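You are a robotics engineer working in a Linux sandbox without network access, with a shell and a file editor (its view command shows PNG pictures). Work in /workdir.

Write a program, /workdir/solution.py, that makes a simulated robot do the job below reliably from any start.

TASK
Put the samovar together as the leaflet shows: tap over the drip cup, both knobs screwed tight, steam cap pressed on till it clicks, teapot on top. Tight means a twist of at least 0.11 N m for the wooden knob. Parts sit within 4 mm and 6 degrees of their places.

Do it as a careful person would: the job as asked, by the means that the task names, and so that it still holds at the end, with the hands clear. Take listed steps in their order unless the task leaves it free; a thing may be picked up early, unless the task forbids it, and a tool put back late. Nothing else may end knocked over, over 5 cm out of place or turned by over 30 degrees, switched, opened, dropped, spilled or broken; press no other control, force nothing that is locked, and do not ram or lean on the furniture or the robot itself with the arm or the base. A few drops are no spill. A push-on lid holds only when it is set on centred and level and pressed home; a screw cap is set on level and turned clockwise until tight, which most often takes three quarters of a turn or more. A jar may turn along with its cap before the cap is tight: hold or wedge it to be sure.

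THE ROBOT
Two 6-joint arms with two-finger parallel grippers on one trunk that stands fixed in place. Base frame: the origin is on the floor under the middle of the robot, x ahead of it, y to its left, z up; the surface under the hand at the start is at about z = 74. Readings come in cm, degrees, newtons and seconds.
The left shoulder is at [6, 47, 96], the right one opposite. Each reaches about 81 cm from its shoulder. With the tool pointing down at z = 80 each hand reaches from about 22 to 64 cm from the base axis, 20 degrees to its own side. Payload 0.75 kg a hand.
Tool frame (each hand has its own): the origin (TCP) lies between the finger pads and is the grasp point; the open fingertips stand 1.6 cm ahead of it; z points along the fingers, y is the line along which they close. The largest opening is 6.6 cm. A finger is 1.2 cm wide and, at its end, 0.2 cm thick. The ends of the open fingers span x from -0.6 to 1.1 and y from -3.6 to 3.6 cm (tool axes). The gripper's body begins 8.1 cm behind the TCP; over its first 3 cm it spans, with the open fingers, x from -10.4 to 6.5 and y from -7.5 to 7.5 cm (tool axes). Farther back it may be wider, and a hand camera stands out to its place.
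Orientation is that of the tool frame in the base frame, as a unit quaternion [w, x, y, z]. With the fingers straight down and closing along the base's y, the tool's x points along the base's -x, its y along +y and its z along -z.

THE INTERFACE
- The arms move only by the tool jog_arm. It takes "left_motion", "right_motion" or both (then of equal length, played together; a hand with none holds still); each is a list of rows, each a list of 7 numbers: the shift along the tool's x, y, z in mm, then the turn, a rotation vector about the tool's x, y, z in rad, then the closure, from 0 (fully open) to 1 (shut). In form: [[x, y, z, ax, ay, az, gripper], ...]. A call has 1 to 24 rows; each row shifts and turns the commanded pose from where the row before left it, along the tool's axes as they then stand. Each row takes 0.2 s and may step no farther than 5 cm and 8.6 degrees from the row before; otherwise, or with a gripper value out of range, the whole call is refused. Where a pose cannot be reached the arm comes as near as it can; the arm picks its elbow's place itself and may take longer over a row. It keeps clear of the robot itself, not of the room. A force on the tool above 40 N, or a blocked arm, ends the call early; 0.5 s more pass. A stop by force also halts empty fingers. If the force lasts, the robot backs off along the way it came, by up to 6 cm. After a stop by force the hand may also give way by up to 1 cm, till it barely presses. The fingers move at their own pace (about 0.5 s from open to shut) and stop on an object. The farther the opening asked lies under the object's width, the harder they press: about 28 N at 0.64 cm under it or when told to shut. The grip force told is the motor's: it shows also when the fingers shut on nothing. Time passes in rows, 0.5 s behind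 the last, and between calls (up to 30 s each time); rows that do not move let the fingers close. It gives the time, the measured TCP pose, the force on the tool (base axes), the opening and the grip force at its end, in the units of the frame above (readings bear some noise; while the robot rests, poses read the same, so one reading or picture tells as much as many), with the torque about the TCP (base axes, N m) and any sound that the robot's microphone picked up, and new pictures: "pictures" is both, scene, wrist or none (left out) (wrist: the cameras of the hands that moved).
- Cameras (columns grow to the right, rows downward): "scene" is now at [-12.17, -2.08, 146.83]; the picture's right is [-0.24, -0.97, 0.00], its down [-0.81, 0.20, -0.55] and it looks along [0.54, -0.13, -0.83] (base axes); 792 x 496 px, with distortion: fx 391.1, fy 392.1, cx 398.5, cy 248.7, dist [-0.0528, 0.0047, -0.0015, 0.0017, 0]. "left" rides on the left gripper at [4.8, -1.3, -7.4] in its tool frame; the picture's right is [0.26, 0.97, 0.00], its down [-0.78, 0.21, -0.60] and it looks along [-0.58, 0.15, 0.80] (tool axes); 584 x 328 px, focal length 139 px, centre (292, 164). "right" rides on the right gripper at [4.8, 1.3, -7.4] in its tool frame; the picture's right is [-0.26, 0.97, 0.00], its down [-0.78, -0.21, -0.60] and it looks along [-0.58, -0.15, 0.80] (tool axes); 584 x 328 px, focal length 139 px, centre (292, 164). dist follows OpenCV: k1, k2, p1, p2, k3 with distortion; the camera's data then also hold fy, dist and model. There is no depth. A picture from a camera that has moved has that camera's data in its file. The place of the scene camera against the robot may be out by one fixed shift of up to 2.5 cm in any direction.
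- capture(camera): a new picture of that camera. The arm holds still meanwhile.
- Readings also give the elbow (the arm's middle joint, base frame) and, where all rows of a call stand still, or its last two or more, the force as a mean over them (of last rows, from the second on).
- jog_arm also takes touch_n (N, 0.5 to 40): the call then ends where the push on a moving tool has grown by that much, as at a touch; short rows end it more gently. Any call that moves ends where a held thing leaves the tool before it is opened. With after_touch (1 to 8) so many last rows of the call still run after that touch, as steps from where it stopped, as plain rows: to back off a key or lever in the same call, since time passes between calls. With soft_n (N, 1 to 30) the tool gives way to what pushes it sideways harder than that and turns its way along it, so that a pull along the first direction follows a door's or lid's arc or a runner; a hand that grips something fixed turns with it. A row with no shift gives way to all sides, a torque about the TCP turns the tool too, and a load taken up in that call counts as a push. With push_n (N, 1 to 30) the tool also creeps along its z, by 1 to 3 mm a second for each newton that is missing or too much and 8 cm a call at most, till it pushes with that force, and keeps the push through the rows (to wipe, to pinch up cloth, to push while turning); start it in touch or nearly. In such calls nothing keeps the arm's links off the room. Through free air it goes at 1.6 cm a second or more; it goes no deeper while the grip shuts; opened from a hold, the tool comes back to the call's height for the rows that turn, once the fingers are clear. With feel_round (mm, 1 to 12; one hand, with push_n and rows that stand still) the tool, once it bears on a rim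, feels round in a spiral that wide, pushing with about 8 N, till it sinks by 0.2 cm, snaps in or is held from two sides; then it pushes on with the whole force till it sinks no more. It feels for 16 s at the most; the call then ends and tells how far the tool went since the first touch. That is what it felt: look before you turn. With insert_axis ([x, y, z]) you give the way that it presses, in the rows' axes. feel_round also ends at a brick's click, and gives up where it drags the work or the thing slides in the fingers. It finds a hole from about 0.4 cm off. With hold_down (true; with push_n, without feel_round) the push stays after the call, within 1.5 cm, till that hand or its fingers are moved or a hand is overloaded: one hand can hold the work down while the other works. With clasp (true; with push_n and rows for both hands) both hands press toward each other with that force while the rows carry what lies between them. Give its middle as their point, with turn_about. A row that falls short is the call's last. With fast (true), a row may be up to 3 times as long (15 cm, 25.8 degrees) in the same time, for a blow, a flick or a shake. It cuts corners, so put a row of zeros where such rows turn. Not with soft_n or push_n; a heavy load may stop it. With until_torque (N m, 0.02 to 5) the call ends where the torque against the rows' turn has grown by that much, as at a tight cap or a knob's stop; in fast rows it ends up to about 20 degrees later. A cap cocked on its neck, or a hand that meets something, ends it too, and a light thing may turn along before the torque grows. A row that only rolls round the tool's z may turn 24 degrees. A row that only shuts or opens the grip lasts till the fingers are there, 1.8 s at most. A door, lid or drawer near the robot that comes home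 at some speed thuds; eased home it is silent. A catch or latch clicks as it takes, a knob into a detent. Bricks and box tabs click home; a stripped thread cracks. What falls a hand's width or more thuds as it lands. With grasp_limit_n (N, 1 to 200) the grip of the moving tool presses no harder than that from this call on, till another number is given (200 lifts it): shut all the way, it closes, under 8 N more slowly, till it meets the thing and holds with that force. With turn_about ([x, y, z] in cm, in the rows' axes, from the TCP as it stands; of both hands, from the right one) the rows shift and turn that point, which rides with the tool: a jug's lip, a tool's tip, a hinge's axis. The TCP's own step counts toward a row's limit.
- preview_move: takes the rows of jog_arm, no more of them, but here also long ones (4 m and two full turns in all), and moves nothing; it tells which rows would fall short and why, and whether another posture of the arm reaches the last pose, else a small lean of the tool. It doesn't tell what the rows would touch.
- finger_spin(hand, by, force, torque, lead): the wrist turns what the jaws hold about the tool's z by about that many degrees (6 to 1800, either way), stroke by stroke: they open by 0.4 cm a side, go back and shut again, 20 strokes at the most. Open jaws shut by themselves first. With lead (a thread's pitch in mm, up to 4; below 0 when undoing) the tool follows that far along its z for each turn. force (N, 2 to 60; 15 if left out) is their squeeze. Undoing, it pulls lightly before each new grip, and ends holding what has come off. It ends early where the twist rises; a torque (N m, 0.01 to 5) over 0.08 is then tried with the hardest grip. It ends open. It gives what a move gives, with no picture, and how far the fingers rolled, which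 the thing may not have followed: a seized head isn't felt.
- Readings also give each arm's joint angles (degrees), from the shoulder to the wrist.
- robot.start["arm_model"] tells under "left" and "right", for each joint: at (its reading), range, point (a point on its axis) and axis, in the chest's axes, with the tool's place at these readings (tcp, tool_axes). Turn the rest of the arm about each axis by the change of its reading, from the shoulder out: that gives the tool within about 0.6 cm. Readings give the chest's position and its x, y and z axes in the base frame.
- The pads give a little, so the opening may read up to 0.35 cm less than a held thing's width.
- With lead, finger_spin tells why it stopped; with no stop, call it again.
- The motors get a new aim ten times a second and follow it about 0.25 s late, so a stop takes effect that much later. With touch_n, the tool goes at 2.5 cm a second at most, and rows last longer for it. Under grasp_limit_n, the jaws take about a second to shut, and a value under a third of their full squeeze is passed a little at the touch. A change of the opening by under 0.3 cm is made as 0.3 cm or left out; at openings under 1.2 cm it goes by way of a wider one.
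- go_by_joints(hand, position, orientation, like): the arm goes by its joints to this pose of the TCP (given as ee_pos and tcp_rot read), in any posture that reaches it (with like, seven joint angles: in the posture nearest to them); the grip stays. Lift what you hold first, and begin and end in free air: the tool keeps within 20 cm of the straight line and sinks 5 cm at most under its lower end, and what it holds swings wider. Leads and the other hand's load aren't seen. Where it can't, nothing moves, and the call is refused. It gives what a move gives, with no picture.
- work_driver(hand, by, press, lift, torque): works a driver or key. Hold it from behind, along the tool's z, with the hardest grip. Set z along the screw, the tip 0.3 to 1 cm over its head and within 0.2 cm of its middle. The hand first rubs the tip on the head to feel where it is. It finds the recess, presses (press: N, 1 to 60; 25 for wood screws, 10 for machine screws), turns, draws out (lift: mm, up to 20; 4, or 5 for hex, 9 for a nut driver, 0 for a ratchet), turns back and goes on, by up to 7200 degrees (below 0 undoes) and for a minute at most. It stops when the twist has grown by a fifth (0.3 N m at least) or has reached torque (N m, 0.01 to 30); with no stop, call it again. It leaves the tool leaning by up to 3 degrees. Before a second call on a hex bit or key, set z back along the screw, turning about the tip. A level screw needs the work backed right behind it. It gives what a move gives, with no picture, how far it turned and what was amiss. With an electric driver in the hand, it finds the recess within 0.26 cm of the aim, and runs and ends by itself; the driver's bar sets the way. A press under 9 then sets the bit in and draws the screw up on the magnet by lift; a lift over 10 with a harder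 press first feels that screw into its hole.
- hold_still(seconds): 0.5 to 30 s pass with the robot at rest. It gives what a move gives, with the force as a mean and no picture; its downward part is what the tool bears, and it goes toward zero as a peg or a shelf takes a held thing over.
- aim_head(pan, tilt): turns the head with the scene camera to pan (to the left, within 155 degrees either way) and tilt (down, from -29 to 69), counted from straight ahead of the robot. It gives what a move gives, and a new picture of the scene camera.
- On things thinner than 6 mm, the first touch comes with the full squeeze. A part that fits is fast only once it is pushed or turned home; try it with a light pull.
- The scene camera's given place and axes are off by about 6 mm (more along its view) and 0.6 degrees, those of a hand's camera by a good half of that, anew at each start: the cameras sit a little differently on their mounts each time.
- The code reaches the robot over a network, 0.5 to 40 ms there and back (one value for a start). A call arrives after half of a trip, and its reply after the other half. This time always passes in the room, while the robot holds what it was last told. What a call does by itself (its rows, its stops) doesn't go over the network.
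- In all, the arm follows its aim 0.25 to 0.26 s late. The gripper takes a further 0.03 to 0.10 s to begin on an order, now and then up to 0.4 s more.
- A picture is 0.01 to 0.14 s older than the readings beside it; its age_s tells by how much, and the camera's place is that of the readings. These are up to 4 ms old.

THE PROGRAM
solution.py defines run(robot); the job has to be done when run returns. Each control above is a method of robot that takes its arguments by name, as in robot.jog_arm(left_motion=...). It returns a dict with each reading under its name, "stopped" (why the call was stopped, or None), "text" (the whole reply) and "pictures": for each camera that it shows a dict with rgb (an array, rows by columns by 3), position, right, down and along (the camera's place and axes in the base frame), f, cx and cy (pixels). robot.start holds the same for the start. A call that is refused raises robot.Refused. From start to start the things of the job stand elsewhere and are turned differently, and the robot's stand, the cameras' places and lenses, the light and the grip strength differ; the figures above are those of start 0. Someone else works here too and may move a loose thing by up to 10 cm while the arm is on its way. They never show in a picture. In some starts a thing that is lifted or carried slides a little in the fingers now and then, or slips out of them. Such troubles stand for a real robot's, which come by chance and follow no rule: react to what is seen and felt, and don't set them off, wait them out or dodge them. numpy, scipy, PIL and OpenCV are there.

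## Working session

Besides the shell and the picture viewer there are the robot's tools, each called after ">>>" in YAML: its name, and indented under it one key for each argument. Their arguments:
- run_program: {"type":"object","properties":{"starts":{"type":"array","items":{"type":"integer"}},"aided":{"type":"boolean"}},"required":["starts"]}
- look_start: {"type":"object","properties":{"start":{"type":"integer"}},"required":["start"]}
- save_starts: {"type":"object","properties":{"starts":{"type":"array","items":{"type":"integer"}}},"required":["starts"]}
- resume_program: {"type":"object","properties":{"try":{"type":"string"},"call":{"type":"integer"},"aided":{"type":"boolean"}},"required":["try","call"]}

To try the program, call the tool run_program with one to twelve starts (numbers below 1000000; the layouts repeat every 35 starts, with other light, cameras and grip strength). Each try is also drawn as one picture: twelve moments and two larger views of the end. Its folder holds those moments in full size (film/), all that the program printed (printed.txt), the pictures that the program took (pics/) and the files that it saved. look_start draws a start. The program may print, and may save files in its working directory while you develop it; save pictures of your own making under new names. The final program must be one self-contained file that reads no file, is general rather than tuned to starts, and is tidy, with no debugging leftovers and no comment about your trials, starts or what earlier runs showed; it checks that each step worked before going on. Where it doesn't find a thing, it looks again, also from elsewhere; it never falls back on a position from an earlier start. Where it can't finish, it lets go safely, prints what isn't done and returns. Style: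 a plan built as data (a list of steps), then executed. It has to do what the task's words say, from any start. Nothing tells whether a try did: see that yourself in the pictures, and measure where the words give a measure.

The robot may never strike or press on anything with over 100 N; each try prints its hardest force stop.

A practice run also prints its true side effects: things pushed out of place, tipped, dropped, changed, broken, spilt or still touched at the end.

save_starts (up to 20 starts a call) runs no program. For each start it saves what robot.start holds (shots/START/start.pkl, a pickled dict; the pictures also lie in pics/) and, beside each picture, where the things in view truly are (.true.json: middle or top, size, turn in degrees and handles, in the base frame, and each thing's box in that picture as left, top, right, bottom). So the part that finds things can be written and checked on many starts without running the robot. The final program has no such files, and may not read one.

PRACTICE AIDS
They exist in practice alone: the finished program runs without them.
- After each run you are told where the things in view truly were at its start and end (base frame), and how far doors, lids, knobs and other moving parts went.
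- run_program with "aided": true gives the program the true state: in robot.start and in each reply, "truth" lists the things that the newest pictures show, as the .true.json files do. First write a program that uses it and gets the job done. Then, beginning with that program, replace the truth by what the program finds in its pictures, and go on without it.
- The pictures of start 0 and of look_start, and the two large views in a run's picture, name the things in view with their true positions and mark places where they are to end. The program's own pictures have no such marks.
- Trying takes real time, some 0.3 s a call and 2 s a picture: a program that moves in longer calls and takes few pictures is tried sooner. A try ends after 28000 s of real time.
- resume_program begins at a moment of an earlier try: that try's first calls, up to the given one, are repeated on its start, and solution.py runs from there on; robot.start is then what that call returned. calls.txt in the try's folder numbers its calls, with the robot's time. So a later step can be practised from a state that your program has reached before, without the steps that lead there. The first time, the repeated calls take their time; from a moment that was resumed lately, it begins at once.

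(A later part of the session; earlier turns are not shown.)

```bash
cd /workdir/dev; cat src/50_parts.py; cat g.sh fin.py ck2.sh; ls /workdir; ls /workdir/* -d | head
```

```text
# ---------------------------------------------------------------- parts
# A part's origin is the middle of its underside. The tap, the drip cup and the steam nipple lie toward -y.

STUDS = [(6.2, 0), (-6.2, 0)]
NIPPLE = (0, -5.8)
SOCKET = (0, -12.25)


class Shape:
    """What a part looks like (marks, opaque drums) and what room it takes (solid drums, with a bore)."""

    def __init__(self, height, edges, solid, opaque=(), outlines=lambda eye: [], screen=None):
        self.height = height
        self.edges = edges
        self.outlines = outlines
        self.opaque = opaque
        self.solid = np.array([(*drum, -9)[:6] for drum in solid], float)
        self.screen = screen or [(x, y, radius + .1, low, high) for x, y, radius, low, high, _ in self.solid]
        self.radius = (np.hypot(*self.solid[:, :2].T) + self.solid[:, 2]).max()

    def marks(self, eye):
        return np.vstack(self.edges + self.outlines(eye))


def plate_edges():
    sides = [turn(Z, angle)[:3, :3] for angle in (0, 90, 180, 270)]
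    return ([line(side @ [-6, 6, 1.68], side @ [6, 6, 1.68], side @ Y, WARM) for side in sides[:2] + sides[3:]]
            + [line([s * 2.4, -6, 1.68], [s * 6, -6, 1.68], -Y, WARM) for s in (1, -1)]
            + [line([s * 2.04, -7, 1.32], [s * 2.04, -12.5, 1.32], s * X, WARM) for s in (1, -1)])


def urn_outline(eye):
    handles = [rod([s * 11.63, -2.2, 10.47], [s * 11.63, 2.2, 10.47], .87, WARM, eye) for s in (1, -1)]
    pipes = [rod([0, y0, z0], [0, y1, z1], .5, WARM, eye) for y0, z0, y1, z1 in ((-8.6, 5, -10.8, 5), (-15.1, 4, -15.2, 2.4))]
    return handles + pipes + [outline([(1.08, 3.7), (1.14, 6.3)], WARM, eye, shift(SOCKET, 0), ends=False)]


def key_outline(eye):
    bow = [(.8, 3.05), (1.6, 4.33), (1.46, 5.64), (0, 6.3)]
    rows = [outline([(.45, 0), (.6, 2.4), (.9, 2.45), (.9, 2.75)], WARM, eye)]
    for side, face, ((x0, z0), (x1, z1)) in itertools.product((1, -1), (Y, -Y), zip(bow, bow[1:])):
        start, end = np.array([side * x0, 0, z0]) + .27 * face, np.array([side * x1, 0, z1]) + .27 * face
        rim = unit(np.array([side * (z1 - z0), 0, x0 - x1]))
        if (eye - start) @ rim * ((eye - start) @ face) < 0:
            rows.append(line(start, end, rim + face, WARM, pitch=.25))
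    return rows


def knob_outline(eye):
    rows = outline([(1., 0), (1., 1.15), (1.22, 1.6), (1.23, 3.02), (.66, 3.55)], BROWN, eye)
    rows[rows[:, 2] < .1, 12] = WARM
    return [rows]


def stud_outlines(eye, knobs):
    return [KNOB.marks(eye - (*at, 1)) + np.r_[at, 1, [0] * 10] if at in knobs
            else outline([(.29, 1.), (.29, 1.75)], COOL, eye, shift(at, 0)) for at in STUDS]


def lid_pins(knobs=(), rings=()):
    """What shows the lid's turn, with or without its rings: the nipple, and the studs or the knobs that sit on them."""
    opaque = LID.opaque + [(*at, radius, low + 1, high + 1) for at in knobs for _, _, radius, low, high in KNOB.opaque]
    return Shape(LID.height, [*rings, LID.edges[-1]], LID.solid, opaque, lambda eye: stud_outlines(eye, knobs))


def teapot_outline(eye):
    body = [(2.8, .3), (3.6, 1.2), (4.27, 2.4), (4.6, 3.8), (4.46, 5), (3.83, 6.1), (3.48, 6.8)]
    spout = [(5, 3.78, .68), (5.96, 4.5, .55), (6.31, 6.18, .45), (7.3, 7.45, .45)]
    handle = [(-4.6, 5.95, .43), (-5.69, 6.52, .43), (-7.06, 5.68, .43), (-6.93, 4.3, .43)]
    rows = np.vstack([rod([x0, 0, z0], [x1, 0, z1], radius, BRIGHT, eye)
                      for bends in (spout, handle) for (x0, z0, radius), (x1, z1, _) in zip(bends, bends[1:])])
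    behind = hidden(rows[:, :3], eye, [(0, 0, 2.75, 5, 7.9), (0, 0, 3.8, 2, 6.1)])
    return [outline(body, BRIGHT, eye, ends=False), rows[~behind]]


FOOT = Shape(
    6.2, plate_edges() + [ring(4.25, 6.2, WARM, -1), ring(4.2, 6.2, BRIGHT, 1), ring(3.6, 6.2, DARK),
                          ring(2.66, 3.02, WARM, at=(0, -15.15))],
    [(0, 0, 4.25, 3.8, 6.2, 3.55), (0, 0, 4.25, 1.7, 3.8, 2.8), (0, 0, 6.3, 0, 1.7), (0, -8, 2.4, .8, 1.4),
     (0, -11.5, 2.4, .8, 1.4), (0, -15.15, 2.7, 0, 3.1)] + [(x, y, 2.2, 0, 1.7) for x in (-4.4, 4.4) for y in (-4.4, 4.4)],
    opaque=[(0, 0, 3.4, 1.8, 6.1), (0, 0, 4.1, 1.8, 5.5), (0, -15.15, 2.3, 1.5, 2.8)])
PAN = Shape(
    2., [ring(2.6, 2, BRIGHT), ring(2.39, 2, DARK), ring(.53, 2, BRIGHT)],
    [(0, 0, 2.6, 0, 2, 2.35), (0, 0, 2.6, 0, .25), (0, 0, .55, 0, 2)], screen=[(0, 0, 2.7, 0, 2)])
GRATE = Shape(
    2.8, [ring(3.35, .3, DARK, -1), ring(3.35, 0, DARK, 1)],
    [(0, 0, 3.35, 0, .35), (0, 0, .6, 0, 2.8)], opaque=[(0, 0, .7, 0, 2.8)])
URN = Shape(
    17.8, [ring(8.05, 12.96, WARM, -1), ring(7.45, 12.96, DARK), ring(2.47, 17.8, BRIGHT), ring(2.1, 17.8, DARK),
           ring(1.16, 6.5, WARM, at=SOCKET), ring(.67, 6.5, DARK, at=SOCKET)],
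    [(0, 0, 8.4, 4, 13), (0, 0, 6.8, 1.5, 4), (0, 0, 3.4, 0, 1.5), (0, 0, 2.4, 13, 17.8, 2.1), (0, -9.5, 1.2, 4.4, 5.6),
     (*SOCKET, 1.15, 3.5, 6.5), (0, -14, .7, 4.2, 5.5), (0, -15.1, .6, 2.2, 5)]
    + [(s * x, y, 1.3, 7.5, top) for s in (1, -1) for x, top in ((9.4, 9.5), (11.3, 11.4)) for y in (-2.2, 0, 2.2)],
    opaque=[(0, 0, 2.05, 3, 17.7), (0, 0, 7.3, 2, 12.8), (0, 0, 8., 5, 11.5)],
    outlines=urn_outline)
KEY = Shape(
    6.3, [], [(0, 0, .6, 0, 2.4), (0, 0, .9, 2.4, 2.8)] + [(x, 0, .35, 3 + abs(x), 6.3 - abs(x) / 2) for x in np.arange(-1.25, 1.3, .5)],
    opaque=[(0, 0, .8, 2.5, 2.7)] + [(x, 0, .22, 2.8 + 1.2 * abs(x), 6.1 - abs(x) / 2) for x in np.arange(-1.2, 1.3, .3)],
    outlines=key_outline, screen=[(0, 0, .9, 0, 3), (0, 0, 1.6, 3, 6.3)])
LID = Shape(
    3.4, [ring(8.1, .9, WARM), ring(7.56, 1, LINE), ring(3.97, 1, LINE), ring(2.55, 3.4, DARK), ring(.27, 1.84, DARK, at=NIPPLE)],
    [(0, 0, 8.1, 0, 1, 2.55), (0, 0, 2.95, 1, 3.4, 2.55), (*NIPPLE, .5, 1, 1.9)] + [(*at, .3, 1, 1.7) for at in STUDS],
    opaque=[(0, 0, 2.45, 1, 3.3), (0, 0, 2.9, 1.1, 2.9)], outlines=lambda eye: stud_outlines(eye, ()))
LID_RINGS = Shape(3.4, LID.edges[:-1], LID.solid, LID.opaque)
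KNOB = Shape(
    3.6, [ring(1.01, .13, GLINT, 1)], [(0, 0, 1.05, 0, 1.3), (0, 0, 1.25, 1.3, 3.6)],
    opaque=[(0, 0, .95, .05, 1.6), (0, 0, 1.18, 1.65, 3.05)], outlines=knob_outline)
CAP_PROFILE = [(.89, 0), (.92, 1.59), (.43, 2.1)]
CAP = Shape(2.1, [ring(.95, 1.59, BRIGHT, 1)], [(0, 0, .95, 0, 2.1)], outlines=lambda eye: [outline(CAP_PROFILE, WARM, eye)])
CAP_BEFORE_BRASS = Shape(
    2.1, [ring(.95, 1.59, EITHER, 1), ring(.43, 2.1, EITHER)], CAP.solid, outlines=lambda eye: [outline(CAP_PROFILE, EITHER, eye)])
CROWN = Shape(
    4.5, [ring(4.25, 4.5, WARM), ring(2.57, 3.19, DARK)],
    [(0, 0, 4.25, 3.2, 4.5, 4.05), (0, 0, 4.25, 2.8, 3.2, 2.55), (0, 0, 2.9, 0, 2.8, 2.55)],
    screen=[(0, 0, 4.35, 2.8, 4.5), (0, 0, 3, 0, 2.8)])
TEAPOT = Shape(
    7.9, [ring(2.78, 7.95, BRIGHT, -1), ring(2.34, 7.91, DARK, 1), ring(2.37, 6.8, DARK, -1)],
    [(0, 0, 4.55, 2, 5.4), (0, 0, 3.4, 0, 2), (0, 0, 3.7, 5.4, 6.3), (0, 0, 2.7, 6.3, 7.9, 2.24), (5.3, 0, 1, 2.5, 4.5),
     (6.8, 0, 1.1, 4, 7.8), (-4.8, 0, .9, 2.4, 6.9), (-6.5, 0, 1, 2.8, 6.9)],
    opaque=[(0, 0, 1.9, 1, 6), (0, 0, 4.2, 2.6, 5.2)], outlines=teapot_outline)
TEAPOT_LID = Shape(
    3.3, [ring(2.8, .7, BRIGHT, -1), ring(2.8, .6, BRIGHT, 1), ring(2.59, .87, LINE, 1)],
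    [(0, 0, 2.1, 0, .6), (0, 0, 2.8, .6, 1), (0, 0, 1.8, 1, 1.5), (0, 0, .78, 1.5, 3.3)], opaque=[(0, 0, .8, 1.5, 3.3)])
BLOCK = Shape(
    2.2, [line(side @ [-a, b, 2.2], side @ [a, b, 2.2], side @ Y, WARM, -side @ Y)
          for side, a, b in [(turn(Z, angle)[:3, :3], *((3, 2), (2, 3))[angle // 90 % 2]) for angle in (0, 90, 180, 270)]],
    [(x, 0, 2.5, 0, 2.2) for x in (-1.3, 1.3)])
LEAFLET = Shape(
    27., [np.zeros((0, 13))], [(x, y, radius, bottom, top) for y, radius, bottom, top in ((0, 10.5, 0, 9), (1, 7.5, 9, 18), (2, 4.5, 18, 27))
                               for x in np.linspace(radius - 22, 22 - radius, 7)] + [(x, -7, 3.5, 0, 9) for x in (-19, 19)])
#!/bin/bash
# g.sh RUN a b [spot regex] [exclude regex]: compact log between calls a and b
f=$(ls -d /workdir/runs/$1*|head -1)/say.txt
awk -v a=$2 -v b=$3 -v sp="${4:-NOPE}" -v ex="${5:-inch|dip |pins|locate|  find|twin|TURN|sprang|  drag |opened|  width|SOUND|  press}" '{n=substr($1,2)+0} n>=a&&n<=b{ if ($2=="spot") {if ($0~sp) print} else if ($0!~ex) print}' $f | sed 's/\[ */[/g; s/  */ /g; s/ \]/]/g; s/true-fit/tf/; s/belief-err/be/; s/TRUE z \[[^]]*\]/T/' | cut -c1-${W:-175}
# fin.py RUN: final true misfits from the last truth in the log
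exec(open('lib.py').read())
for d in sorted(glob.glob('/workdir/runs/'+sys.argv[1]+'*')):
    try: L,V=pickle.load(open(d+'/log.pkl','rb'))
    except: continue
    T={}
    for l in L[-60:]:
        if l:
            for t in l[2].get('truth',[]): T[t['name']]=t
    P={TN[n]:(tpose(t),t) for n,t in T.items() if n in TN};out=[]
    for n,on in (('urn','foot'),('tap key','urn'),('ring lid','urn'),('crown','ring lid'),('teapot','crown'),('teapot','urn'),('teapot lid','teapot')):
        if n in P and on in P:
            o=inv(P[on][0])@P[n][0];s=STEPS[n].seat
            out.append(f"{n[-6:]}/{on[-4:]} {norm(o[:2,3]-s[:2]):.2f} z{o[2,3]-s[2]:.1f} y{heading(o[:3,0]):.0f} t{P[n][1]['tilt']}")
    print(d[-3:],' | '.join(out))
#!/bin/bash
# ck2.sh RUNDIR:N:LAST ...: last.py with several checkpoints, chosen by the joint readings at the resumed start
python3 - "$@" <<'P'
import sys,base64,zlib
out="import base64,zlib\nCKS=[\n"
for a in sys.argv[1:]:
    r,n,l=a.split(':')
    out+=f"({n},{l!r},'{base64.b64encode(zlib.compress(open(f'/workdir/runs/{r}/ck{n}.pkl','rb').read())).decode()}'),\n"
out+='''])
_run3=run
def run(robot):
    global CK,LAST
    c=[(sum(abs(pickle.loads(b)[0]['belief']['joints'][h]-read_joints(robot.start,h)).sum() for h in HANDS),n,l,b) for n,l,s in CKS for b in [zlib.decompress(base64.b64decode(s))]]
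    d,n,LAST,CK=min(c);LOG.extend([None]*n);say('resumed',n,LAST,d);_run3(robot)
'''
open('/workdir/dev/last.py','w').write(out.replace('])\n_run3',']\n_run3'))
P
dev
k0.py
pics
runs
shots
solution.py
start0
tab.py
v.png
/workdir/dev
/workdir/k0.py
/workdir/pics
/workdir/runs
/workdir/shots
/workdir/solution.py
/workdir/start0
/workdir/tab.py
/workdir/v.png
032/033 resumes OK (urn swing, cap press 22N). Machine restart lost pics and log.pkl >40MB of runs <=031
Run 034 (aided; 157,160-170): 8/12 OK. Failures all after slip-outs: 157 knob to floor, 160 teapot at lift, 163 knob at screw, 169 urn mid-carry
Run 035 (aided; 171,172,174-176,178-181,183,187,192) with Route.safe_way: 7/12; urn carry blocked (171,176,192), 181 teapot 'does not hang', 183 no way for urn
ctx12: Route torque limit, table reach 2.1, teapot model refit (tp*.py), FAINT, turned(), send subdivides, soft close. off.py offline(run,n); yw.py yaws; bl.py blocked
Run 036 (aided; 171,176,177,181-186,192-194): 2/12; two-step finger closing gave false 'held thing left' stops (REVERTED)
```

```bash
cd /workdir/dev; cat src/40_vision.py | sed -n 60,182p; cat tu2.py; cat ed.py
```

```text
        out = np.where(tints[:, None] == EITHER, abs(inner - outer), inner - outer)
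        thin = tints >= LINE
        if thin.any():
            inner, middle, outer = ((self.colours(pixels[thin] + k * reach[thin], blur) * weights[thin]).sum(-1)
                                    for k in (-1.7, 0, 1.7))
            out[thin] = (inner + outer - 2 * middle - .5 * abs(inner - outer)) * blur * 1.5
        return out


def placed_marks(picture, shape, pose, screens=()):
    """A shape's marks that should show: base points, pixels, outward normals in the picture and tints."""
    eye = apply(inv(pose), picture.pose[None, :3, 3])[0]
    marks = shape.marks(eye)
    marks = marks[((eye - marks[:, :3]) * marks[:, 9:12]).sum(1) >= 0]
    marks = marks[~hidden(marks[:, :3], eye, shape.opaque)]
    points = apply(pose, marks[:, :3])
    pixels = picture.project(points)
    keep = picture.sees(pixels)
    for other, other_pose in screens:
        back = inv(other_pose)
        keep &= ~hidden(apply(back, points), apply(back, picture.pose[None, :3, 3])[0], other.screen)
    marks, points, pixels = marks[keep], points[keep], pixels[keep]
    tangents, outward = (picture.project(points + .02 * marks[:, k:k + 3] @ pose[:3, :3].T) - pixels for k in (3, 6))
    normals = unit(tangents[:, ::-1] * [1, -1])
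    normals *= np.where((normals * outward).sum(1) < 0, -1, 1)[:, None]
    return points, pixels, normals, marks[:, 12].astype(int)


def edge_offsets(picture, pixels, normals, tints, reach, blur):
    """How far along its normal each mark's edge lies, in pixels, and how plain it is (0 to 1)."""
    trials = np.arange(-reach - .5, reach + .6, .5)
    strength = picture.response(pixels[:, None] + normals[:, None] * trials[:, None], normals, tints, blur)
    peak = (strength[:, 1:-1] >= strength[:, :-2]) & (strength[:, 1:-1] > strength[:, 2:])
    merit = np.where(peak, strength[:, 1:-1], 0) * np.exp(-(trials[1:-1] / reach) ** 2)
    best = merit.argmax(1) + 1
    before, top, after = (strength[np.arange(len(best)), best + k] for k in (-1, 0, 1))
    offsets = trials[best] + .25 * np.clip((before - after) / np.minimum(before - 2 * top + after, -1e-6), -2, 2)
    return offsets, np.clip((top - 3) / 9, 0, 1) * (merit.max(1) > 0)


def pixel_slopes(picture, points, normals, origin):
    """How each mark moves along its normal for a nudge of the part about origin."""
    pixels = picture.project(points)
    slopes = np.stack([((picture.project(points + .01 * axis) - pixels) * normals).sum(1) / .01
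                       for axis in np.eye(3)], 1)
    return np.hstack([slopes, np.cross(points - origin, slopes)])


def refine(picture, shape, pose, prior, doubt, screens=(), rounds=ROUNDS):
    """Fit a shape to the picture's edges, starting at pose and held by a prior with covariance doubt.

    Returns the pose, the picture's information about it, the share of marks found and their number.
    """
    stiffness = inv(doubt)
    for reach, blur in rounds:
        points, pixels, normals, tints = placed_marks(picture, shape, pose, screens)
        if len(points) < 8:
            return pose, np.zeros((6, 6)), 0., 0
        offsets, plain = edge_offsets(picture, pixels, normals, tints, reach, blur)
        slopes = pixel_slopes(picture, points, normals, pose[:3, 3])
        pull, step, misses = between(pose, prior), np.zeros(6), offsets * .4
        for _ in range(5):
            weights = plain / (1 + (misses / (.3 * reach)) ** 2) ** 2 / (.5 + .1 * reach ** 2)
            information = slopes.T * weights @ slopes
            step = np.linalg.solve(information + stiffness, slopes.T * weights @ offsets + stiffness @ pull)
            misses = offsets - slopes @ step
        pose = nudge(pose, step)
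    found = plain * np.exp(-(misses / .8) ** 2)
    return pose, information, found.mean(), len(points)


def best_turn(picture, shape, pose, swing, screens=()):
    """The pose, turned about its own axis by up to swing degrees, whose marks show best, and whether plainly so."""
    def votes_for(turned):
        _, pixels, normals, tints = placed_marks(picture, shape, turned, screens)
        return (np.tanh(picture.response(pixels[:, None], normals, tints, .7) / 15) - .25).sum() if len(pixels) else 0

    yaws = np.arange(-swing, swing, 1.2)
    votes = np.array([votes_for(turned) for turned in pose @ turn(Z, yaws)])
    best = yaws[votes.argmax()]
    return pose @ turn(Z, best), votes.max() > max(7, votes[abs(wrap(yaws - best)) > 4].max() + 5)


def best_fitted_turn(picture, shape, pose, screens):
    """The best of the fits that start from turns about the shape's own axis, and whether it is plainly the best."""
    fits = [refine(picture, shape, start, start, spread(.15, .15, .5, 2), screens, ROUNDS[1:4])
            for start in pose @ turn(Z, range(-16, 17, 4))]
    poses, merits = np.array([fit[0] for fit in fits]), np.array([seen * (share - .3) for _, _, share, seen in fits])
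    best = poses[merits.argmax()]
    return best, merits.max() > merits[abs(turn_from(best, poses)) > 3].max(initial=0) + 4


def search(picture, shape, guess, span, yaws=(0,), screens=(), depths=(-.9, 0, .9), count=5):
    """The best few poses of a shape among shifts across the view within span of guess, turns and depths."""
    sight = guess[:3, 3] + shape.height * guess[:3, 2] - picture.pose[:3, 3]
    pitch = 1.6 * norm(sight) / picture.focal[0]
    steps = np.arange(-np.ceil(span / pitch), np.ceil(span / pitch) + 1) * pitch
    across = unit(np.cross(picture.pose[:3, 1], sight))
    shifts = (steps[:, None, None] * across + steps[:, None] * np.cross(unit(sight), across)).reshape(-1, 3)
    found = []
    for yaw, depth in itertools.product(yaws, depths):
        pose = nudge(guess, np.r_[depth * unit(sight), 0, 0, np.radians(yaw)])
        points, _, normals, tints = placed_marks(picture, shape, pose, screens)
        if len(points) < 8:
            continue
        pick = slice(None, None, len(points) // 120 + 1)
        pixels = picture.project(points[pick, None] + shifts)
        merit = np.tanh(picture.response(pixels, normals[pick], tints[pick], 1.5) / 20) * picture.sees(pixels)
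        merit = merit.mean(0).reshape(len(steps), -1).astype(np.float32)
        peaks = np.flatnonzero(merit == cv2.dilate(merit, np.ones((5, 5))))
        found += [(merit.flat[k], shift(shifts[k]) @ pose) for k in peaks[np.argsort(-merit.flat[peaks])[:3]]]
    return [pose for _, pose in sorted(found, key=lambda item: -item[0])[:count]]


def likely_poses(picture, shape, prior, doubt, screens):
    """Where to start fits of a shape: at its prior, and where a search leads if that is in much doubt."""
    pixel = norm(prior[:3, 3] + prior[:3, 2] * shape.height - picture.pose[:3, 3]) / picture.focal[0]
    span, swing = 2.8 * np.sqrt(np.linalg.eigvalsh(doubt[:3, :3])[-1]), 2.3 * np.sqrt(doubt[5, 5])
    pitch = min(5 * pixel / max(shape.radius, 1), .25)
    if span < 3 * pixel and swing < pitch:
        return [prior]
    yaws = np.degrees(np.arange(-int(swing / pitch), int(swing / pitch) + 1) * pitch)
    return [prior] + search(picture, shape, prior, span, yaws, screens, (-.9, 0, .9) if span > 1.5 else (0,), 4)
exec(open('lib.py').read())
import re
name=sys.argv[2];rows=[]
for d in sorted(glob.glob('/workdir/runs/'+sys.argv[1]+'_start*')):
    try: S=open(d+'/say.txt').read().split('\n');L,V=pickle.load(open(d+'/log.pkl','rb'))
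    except: continue
    M=mounts(V,0)
    for a,b in zip(S,S[1:]):
        m=re.search(r'turn (%s) True (\S+)'%name,a)
        n=re.search(r'spot.* ok +d(\d+) sh(\S+) n(\S+) .*?\] \[(.*?)\] true-fit.*yaw (\S+) tilt (\d+)',b)
        if m and n and abs(float(n[5]))<90 and abs(float(m[2]))>2 and int(n[6])<20:
            i=int(a.split()[0][1:-1])
            _,_,camera,cp,pose,others,good,share=[v for v in V if v[0]==i and v[1]==name and v[6]][0]
            h=camera.split()[0];r=L[i-1][2]
            if h not in r['pictures']: continue
            p=Picture(r['pictures'][h],cp)
            if h!='scene': mask(p,cp@inv(M[h]),r[h+'_width'])
            hide_platform(p)
            sc=[(PARTS[k].shape,g) for k,g in others];sh=PARTS[name].shape
            back=pose@turn(Z,-float(n[4].split()[2]))
            f=[refine(p,sh,q,q,spread(.15,.15,.5,.05),sc,ROUNDS[1:])[2:] for q in (pose,back)]
            rows.append((abs(float(n[5]))>max(1.4,.5*abs(float(m[2]))),f[0][1]*(f[0][0]-.3)-f[1][1]*(f[1][0]-.3),(f[0][0]-f[1][0])*min(f[0][1],f[1][1]),f[0][0],f[1][0],f[0][1],float(m[2]),d[-12:],i,h))
for bad in (True,False):
    print('WRONG' if bad else 'RIGHT')
    for r in sorted([r for r in rows if r[0]==bad],key=lambda r:r[2]):
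        if bad or r[2]<22: print('  m%.0f m2 %.0f sh %.2f/%.2f n%d turn %.1f %s %d %s'%r[1:])
    print(sum(r[0]==bad for r in rows))
def sub(f,a,b):
    f=f if f.startswith('/') else '/workdir/dev/src/'+f
    s=open(f).read();assert s.count(a)==1,(f,a,s.count(a));open(f,'w').write(s.replace(a,b))
```

```bash
cd /workdir/dev; cat src/85_planner.py
```

```text
# ---------------------------------------------------------------- planner
# A hold is a hand with one of a part's grips. Costs tell how awkward a hold is; inf where it can't be had.

Leg = namedtuple('Leg', 'cost hand grips grip goal final')
NO_LEG = Leg(np.inf, *[None] * 5)
RELAY_COST = 4.
RELAY_WEIGHTS = {'urn': 3, 'tap key': 2, 'ring lid': 1.5}
HANDOVER_WEIGHTS = {'urn': 5, 'first knob': .8, 'second knob': .8}
STUD_REACH, EASY_REACH = 54., 61.
PLACES = np.random.default_rng(0).uniform((22, -56, -180), (60, 56, 180), (1800, 3))


def reach_costs(hand, tools, rise, opening, load):
    """For an arm that comes straight down to each tool pose."""
    balls, tilts = hand_balls(opening), np.degrees(np.arccos(np.clip(-tools[..., 2, 2], -1, 1)))
    handy = (abs(tools[..., 2, 1]) < .14) & (tilts < 60)
    handy[handy] = (tools[handy][:, 2, :3] @ balls[:, :3].T - balls[:, 3]).min(1, initial=0) + tools[handy][:, 2, 3] > TABLE + .05
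    joints = solve(hand, np.array([tools[handy], raised(tools[handy], rise)]))
    slack = leeway(joints).min(0)
    costs = np.full(tilts.shape, np.inf)
    costs[handy] = (np.where(slack > 3, 2.5 * np.exp(-slack / 7), np.inf) + .5 * (tilts[handy] / 40) ** 2
                    + .2 * (joints[0, :, 3] / 45) ** 2)
    if load > HEAVY:
        excess = torques(hand, joints[0], load)[:, 1] - MOST_TORQUE
        costs[handy] += np.where(excess < 0, 3 * np.exp(excess / .4), np.inf)
    return costs


def room_costs(hand, tools, rise, opening, things):
    """For the open hand that comes straight down to each tool pose among things."""
    joints = solve(hand, np.array([raised(tools, height) for height in np.linspace(0, rise, 3)]))
    points, radii = arm_balls(hand, joints, hand_balls(opening))
    gaps = clearance(points, radii, things, False, 2.5).min(0)
    return np.where((gaps > .1) & (clearance(points[0], radii, []) > .05), 3 * np.exp(-gaps / .6), np.inf)


def swing_costs(hand, tools, others):
    """A slanted hand that rolls far between two poses tilts its load on the way, and a heavy one swings in the fingers."""
    roll = solve(hand, tools)[..., 3::2].sum(-1) - solve(hand, others)[..., 3::2].sum(-1)
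    tilts = np.degrees(np.arccos(np.clip(-tools[..., 2, 2], -1, 1)))
    return np.where(tilts * (1 - np.cos(np.radians(roll) / 2)) > 13, np.inf, 0)


def heavy(name):
    return PARTS[name].grips[0].load > HEAVY


def carrying_costs(name, poses, other):
    """The costs by pose and hold of carrying a part between each pose and the other one."""
    if not heavy(name):
        return np.zeros((len(poses), 1))
    return np.hstack([swing_costs(hand, poses[:, None] @ grips.tools, other @ grips.tools)
                      for hand, grips in itertools.product(HANDS, PARTS[name].grips)])


def holds(name):
    return [(hand, grips, tool) for hand in HANDS for grips in PARTS[name].grips for tool in grips.tools]


def holding_costs(name, poses, things=None, rise=0., most_load=np.inf):
    """The costs by the part's pose, its turn and the hold. Without things, only the reach counts."""
    turned, tables = poses[:, None] @ turn(Z, PARTS[name].turns), []
    for hand, grips in itertools.product(HANDS, PARTS[name].grips):
        tools, height = turned[:, :, None] @ grips.tools, max(rise, grips.rise)
        costs = reach_costs(hand, tools, height, grips.opening, min(grips.load, most_load))
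        if things is not None and np.isfinite(costs).any():
            costs[np.isfinite(costs)] += room_costs(hand, tools[np.isfinite(costs)], height, grips.opening, things)
        tables.append(costs + grips.drawback)
    return np.concatenate(tables, -1)


def seating_costs(name, seat, things):
    costs = holding_costs(name, seat[None], things, STEPS[name].depth + 2.5)[0]
    if STEPS[name].finish == 'screw':
        costs[:, [tool[2, 2] > -.999 for _, _, tool in holds(name)]] = np.inf
    return costs


def cheapest_route(stops, ends):
    """The cost, the first hold and the rows of the cheapest way on from row 0.

    For each place, stops holds the costs by hold, and ends the cost of going from there straight to the seat.
    """
    worth = ends
    for _ in range(3):
        arrivals = stops + RELAY_COST + worth[:, None]
        departures = stops + arrivals[1:].min(0)
        worth = np.minimum(ends, departures.min(1))
    rows = [0]
    while worth[rows[-1]] < ends[rows[-1]]:
        rows.append(1 + arrivals[1:, departures[rows[-1]].argmin()].argmin())
    return worth[0], departures[0].argmin(), rows


def make_leg(name, cost, hold, picks, puts, goal, final):
    """The leg with this hold, turned as suits best at its two ends."""
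    hand, grips, tool = holds(name)[hold]
    first, last = (PARTS[name].turns[costs[:, hold].argmin()] for costs in (picks, puts))
    return Leg(cost, hand, grips, turn(Z, first) @ tool, goal @ turn(Z, last - first), final)


def slid(start, end, shares):
    step = between(start, end) * [1, 1, 0, 0, 0, 1]
    return np.array([nudge(start, step * share) for share in shares])


def gaps_to(name, poses, things, enough=4.):
    """How near a part would come to things in each of these poses."""
    balls = shape_balls(PARTS[name].shape)
    return clearance(apply(poses, balls[:, :3]), balls[:, 3], things, False, enough)


def stacked(name, site):
    """Where a part ends if the foot stands at site."""
    step = STEPS[name]
    return site if step.onto is None else stacked(step.onto, site) @ shift(step.seat)


class Planner(Surveyor):
    """Chooses where the samovar is built, and how each part gets there."""

    def __init__(self, robot):
        super().__init__(robot)
        self.site, self.done, self.failed = None, [], []

    def loose(self):
        return [name for name in STEPS if name not in self.done]

    def seat(self, name):
        """Where a part is to end, reckoned from what is in place under it."""
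        step = STEPS[name]
        if step.onto is None:
            return self.site
        return (self.belief.pose(step.onto) if step.onto in self.done else self.seat(step.onto)) @ shift(step.seat)

    def foot_astray(self):
        """Whether the foot, set up but not yet under the urn, has left its site."""
        if 'foot' not in self.done or 'urn' in self.belief.riders('foot'):
            return False
        moved = between(self.site, self.belief.pose('foot'))
        return 'foot' not in self.known or norm(moved[:2]) > 2 or abs(moved[5]) > np.radians(10)

    def standing_costs(self, name, poses):
        """A part's base has to be on the table, and the rest of it had better be over it."""
        points = shape_balls(PARTS[name].shape)[:, :3]
        base, whole = (apply(poses, some[cv2.convexHull(np.float32(some[:, :2]), returnPoints=False)[:, 0]])
                       for some in (points[points[:, 1] > -6.5], points))
        firm, ahead = self.table_margins(base) > 1, whole[..., 0].min(-1) - PLATFORM_FRONT
        costs = .4 * np.maximum(-self.table_margins(whole), 0) + np.maximum(2 - ahead, 0)
        return np.where(firm & (ahead > 1), costs, np.inf)

    def sliding_costs(self, name, goals, room):
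        """What it takes to slide a part to each goal and to clear so much room round it."""
        paths = np.array([slid(self.belief.pose(name), goal, np.linspace(.1, 1, 8)) for goal in goals])
        costs = self.standing_costs(name, paths[:, 2:]).max(1)
        costs[norm(goals - self.belief.pose(name), axis=(1, 2)) < .01] = 0
        for other, (shape, pose) in zip(self.known, self.things()):
            if other not in (name, *self.belief.riders(name)):
                swept = gaps_to(name, paths, [(shape, pose)]).min(1) < 1.5
                covered = norm(goals[:, :2, 3] - pose[:2, 3], axis=1) < room + shape.radius
                weight = RELAY_WEIGHTS.get(other, 1) if other in self.loose() else 20
                costs += RELAY_COST * weight * (swept | covered & (other not in ('ash pan', 'grate', 'urn', 'leaflet'))) * (shape is not KNOB)
        return costs

    def building_cost(self, site, picks):
        """What it takes to bring all parts onto a foot at this site."""
        cost, things = 0, self.things(STEPS) + [(FOOT, site)]
        for name in self.loose()[1:]:
            puts = seating_costs(name, stacked(name, site), things).min(0)
            own_side = np.repeat(np.isfinite(picks[name]).reshape(2, -1).any(1), len(puts) // 2)
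            relay = RELAY_COST * (RELAY_WEIGHTS.get(name, 1) + ~own_side * HANDOVER_WEIGHTS.get(name, .2)) + min(picks[name].min(), 5)
            cost += (np.minimum(picks[name], relay) + puts).min()
            things = things + [(PARTS[name].shape, stacked(name, site))]
            if np.isinf(cost):
                break
        return cost

    def pair_knobs(self, site):
        """Give each knob the stud on its side."""
        knobs = [step.part for step in PLAN if step.finish == 'screw' and step.part in self.loose()]
        sides = np.array([(self.belief.pose(name)[1, 3], stacked(name, site)[1, 3]) for name in knobs])
        if len(knobs) == 2 and np.diff(sides, axis=0).prod() < 0:
            self.belief.swap(*knobs)

    def choose_site(self):
        """Choose the place for the foot at which all can be done with the least ado. False: it stands there."""
        start = self.belief.pose('foot')
        grid = np.array(list(itertools.product(np.arange(27, 52.), np.arange(-24, 25., 2), range(-165, 166, 15))))
        sites = np.vstack([start[None], placed_at(grid + [0, 0, heading(start[:3, 0])], UPRIGHT)])
        shoulders = np.array([SHOULDERS[hand][:2] for hand in HANDS])
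        reaches = norm(apply(sites, np.c_[STUDS + [SOCKET], [0] * 3])[..., None, :2] - shoulders, axis=-1).min(-1)
        effort = np.r_[0, 5 + norm(grid[:, :2] - start[:2, 3], axis=1) / 10 + abs(grid[:, 2]) / 9]
        effort += np.exp((reaches - STUD_REACH - [0, 0, 4]) / .7).sum(1)
        guess = self.standing_costs('foot', sites)
        for name in self.loose()[1:]:
            shoulder = shoulders[norm(shoulders - self.belief.pose(name)[:2, 3], axis=1).argmin()]
            excess = norm(sites[:, :2, 3] - shoulder, axis=1) - EASY_REACH + 4 * (name == 'urn')
            guess += np.clip(excess / 2, 0, RELAY_COST) * RELAY_WEIGHTS.get(name, 1)
        best = np.union1d(np.argsort(effort + guess)[:400], 0)
        guess[best] -= self.standing_costs('foot', sites[best]).clip(0, 99)
        effort[best] += self.sliding_costs('foot', sites[best], 13)
        self.pair_knobs(start)
        picks = {name: holding_costs(name, self.lifting_place(name)[None], self.things(STEPS))[0].min(0) for name in STEPS}
        costs = {}
        for k in [0, *best[np.argsort((effort + guess)[best])][:60]]:
            if len(costs) < 14 or np.isinf(min(costs.values())):
                costs[k] = effort[k] + self.building_cost(sites[k], picks)
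        if np.isinf(min(costs.values())):
            raise Trouble('no place on the table is fit to build on')
        self.site = sites[min(costs, key=costs.get)]
        self.pair_knobs(self.site)
        return min(costs, key=costs.get) > 0

    def lifting_place(self, name):
        """Where a part is best lifted from: where it stands or, for a heavy one that is too far out, a place nearby."""
        start = self.belief.pose(name)
        if not heavy(name):
            return start
        steps = np.array([(0, 0, 0)] + list(itertools.product(range(-12, 1, 2), range(-8, 9, 2), [0])))
        goals = np.array([shift(step) @ start for step in steps])
        costs = holding_costs(name, goals).min((1, 2))
        costs[1:] += 2 + norm(steps[1:], axis=1) / 10 + self.sliding_costs(name, goals[1:], -np.inf)
        return goals[costs.argmin()]

    def spots(self, name):
        """Free places on the table for a part, upright or no farther from that than it is now, and what speaks against each."""
        pose = self.belief.pose(name)
        poses = placed_at(PLACES, UPRIGHT)
        for k, rest in enumerate(rest for rest in PARTS[name].rests + PARTS[name].falls if 0 < lean(rest) < lean(pose) + 10):
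            poses[k::3] = placed_at(PLACES[k::3], rest)
        margins = self.table_margins(apply(poses, shape_balls(PARTS[name].shape)[:, :3]))
        gaps = gaps_to(name, poses, self.things([name]), 8)
        costs = 2 * np.exp(-gaps / 3) + 3 * np.exp(-margins / 7) + norm(poses[:, :3, 3] - pose[:3, 3], axis=1) / 150
        free = np.flatnonzero(np.minimum(gaps, margins) > 2)[:400]
        return poses[free], costs[free]

    def retry_costs(self, name):
        """By a part's turn and the hold: what speaks against taking it from about a tool pose that has failed before."""
        tools = self.belief.pose(name) @ turn(Z, PARTS[name].turns)[:, None] @ np.array([tool for _, _, tool in holds(name)])
        return sum(2 * np.exp(-norm((tools - tool) * [1, 1, 1, .3], axis=(-1, -2)) ** 2) for tool in self.failed)

    def next_leg(self, name, without=(), keep_clear=()):
        """The first leg of the cheapest way to a part's seat.

        The last leg is planned for the time when the part's turn comes, and starts outside keep_clear.
        """
        earlier = list(itertools.takewhile(lambda other: other != name, self.loose()))
        built = [(PARTS[other].shape, self.seat(other)) for other in earlier]
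        now, then = self.things([name, *without]), self.things([name, *without, *earlier]) + built
        puts = seating_costs(name, self.seat(name), self.things(self.loose()) + built if earlier else now)

        def last_legs(poses, costs):
            gaps = gaps_to(name, poses, built + list(keep_clear))[:, None]
            crowding = np.where(gaps > 1.2, 3 * np.exp((1.2 - gaps) / .7), np.inf)
            return costs.min(1) + carrying_costs(name, poses, self.seat(name)) + puts.min(0) + crowding

        start = self.belief.pose(name)[None]
        picks = holding_costs(name, start, then) + self.retry_costs(name)
        direct = last_legs(start, picks).min()
        last = make_leg(name, direct, last_legs(start, picks).argmin(), picks[0], puts, self.seat(name), True)
        if direct < RELAY_COST + puts.min() + 2 or np.isinf(puts.min()):
            return last if np.isfinite(direct) else NO_LEG
        spots, drawbacks = self.spots(name)
        spots, drawbacks = np.vstack([start, spots]), np.r_[0, drawbacks]
        stops = holding_costs(name, spots) + drawbacks[:, None, None] / 2
        ends, unsure, rows = last_legs(spots, stops).min(1), set(range(len(spots))), [0]
        swings = carrying_costs(name, spots, start)
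        while unsure & set(rows):
            for row in unsure & set(rows):
                extra = drawbacks[row] / 2 if row else self.retry_costs(name)
                stops[row] = holding_costs(name, spots[row, None], now)[0] + extra
                ends[row] = last_legs(spots[row, None], holding_costs(name, spots[row, None], then) + extra).min()
                unsure.remove(row)
            cost, hold, rows = cheapest_route(stops.min(1) + swings, ends)
        if len(rows) > 1:
            return make_leg(name, cost, hold, stops[0], stops[rows[1]], spots[rows[1]], False)
        return last if np.isfinite(direct) else NO_LEG

    def slide_leg(self, name, goal, without=()):
        """The leg that slides a part as far toward a goal as one grip allows."""
        start, around = self.belief.pose(name), self.things([name, *without])
        for share in (1, .7, .5, .3):
            path = slid(start, goal, np.linspace(0, share, 5))
            worst = holding_costs(name, path, around, most_load=HEAVY).max(0) + self.retry_costs(name)
            if worst.min() < 6:
                break
        return make_leg(name, worst.min(), worst.min(0).argmin(), worst, worst, path[-1], share == 1)

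    def leg_aside(self, name, leg):
        """The leg to a free place on the table for a part that is in the hand."""
        spots, costs = self.spots(name)
        tools = spots @ leg.grip
        costs += reach_costs(leg.hand, tools, leg.grips.rise, leg.grips.opening, leg.grips.load)
        if heavy(name):
            costs += swing_costs(leg.hand, tools, self.arms[leg.hand].tool)
        near = np.isfinite(costs)
        if near.any():
            costs[near] += room_costs(leg.hand, tools[near], leg.grips.rise, leg.grips.opening, self.things([name]))
        if np.isinf(costs.min(initial=np.inf)):
            raise Trouble(f'no room to put the {name} down')
        return leg._replace(goal=spots[costs.argmin()], final=False)

    def blocker(self, name, plan):
        """A loose part that has to go before plan(without) finds a leg for this one, if there is any."""
        here = self.belief.pose(name)[:3, 3]
        others = sorted(set(self.loose()) - {name, 'foot'},
                        key=lambda other: norm(self.belief.pose(other)[:3, 3] - here) - PARTS[other].shape.radius)
        for count, other in enumerate(others[:4], 1):
            if np.isfinite(plan(others[:count]).cost):
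                return other
        return None
```

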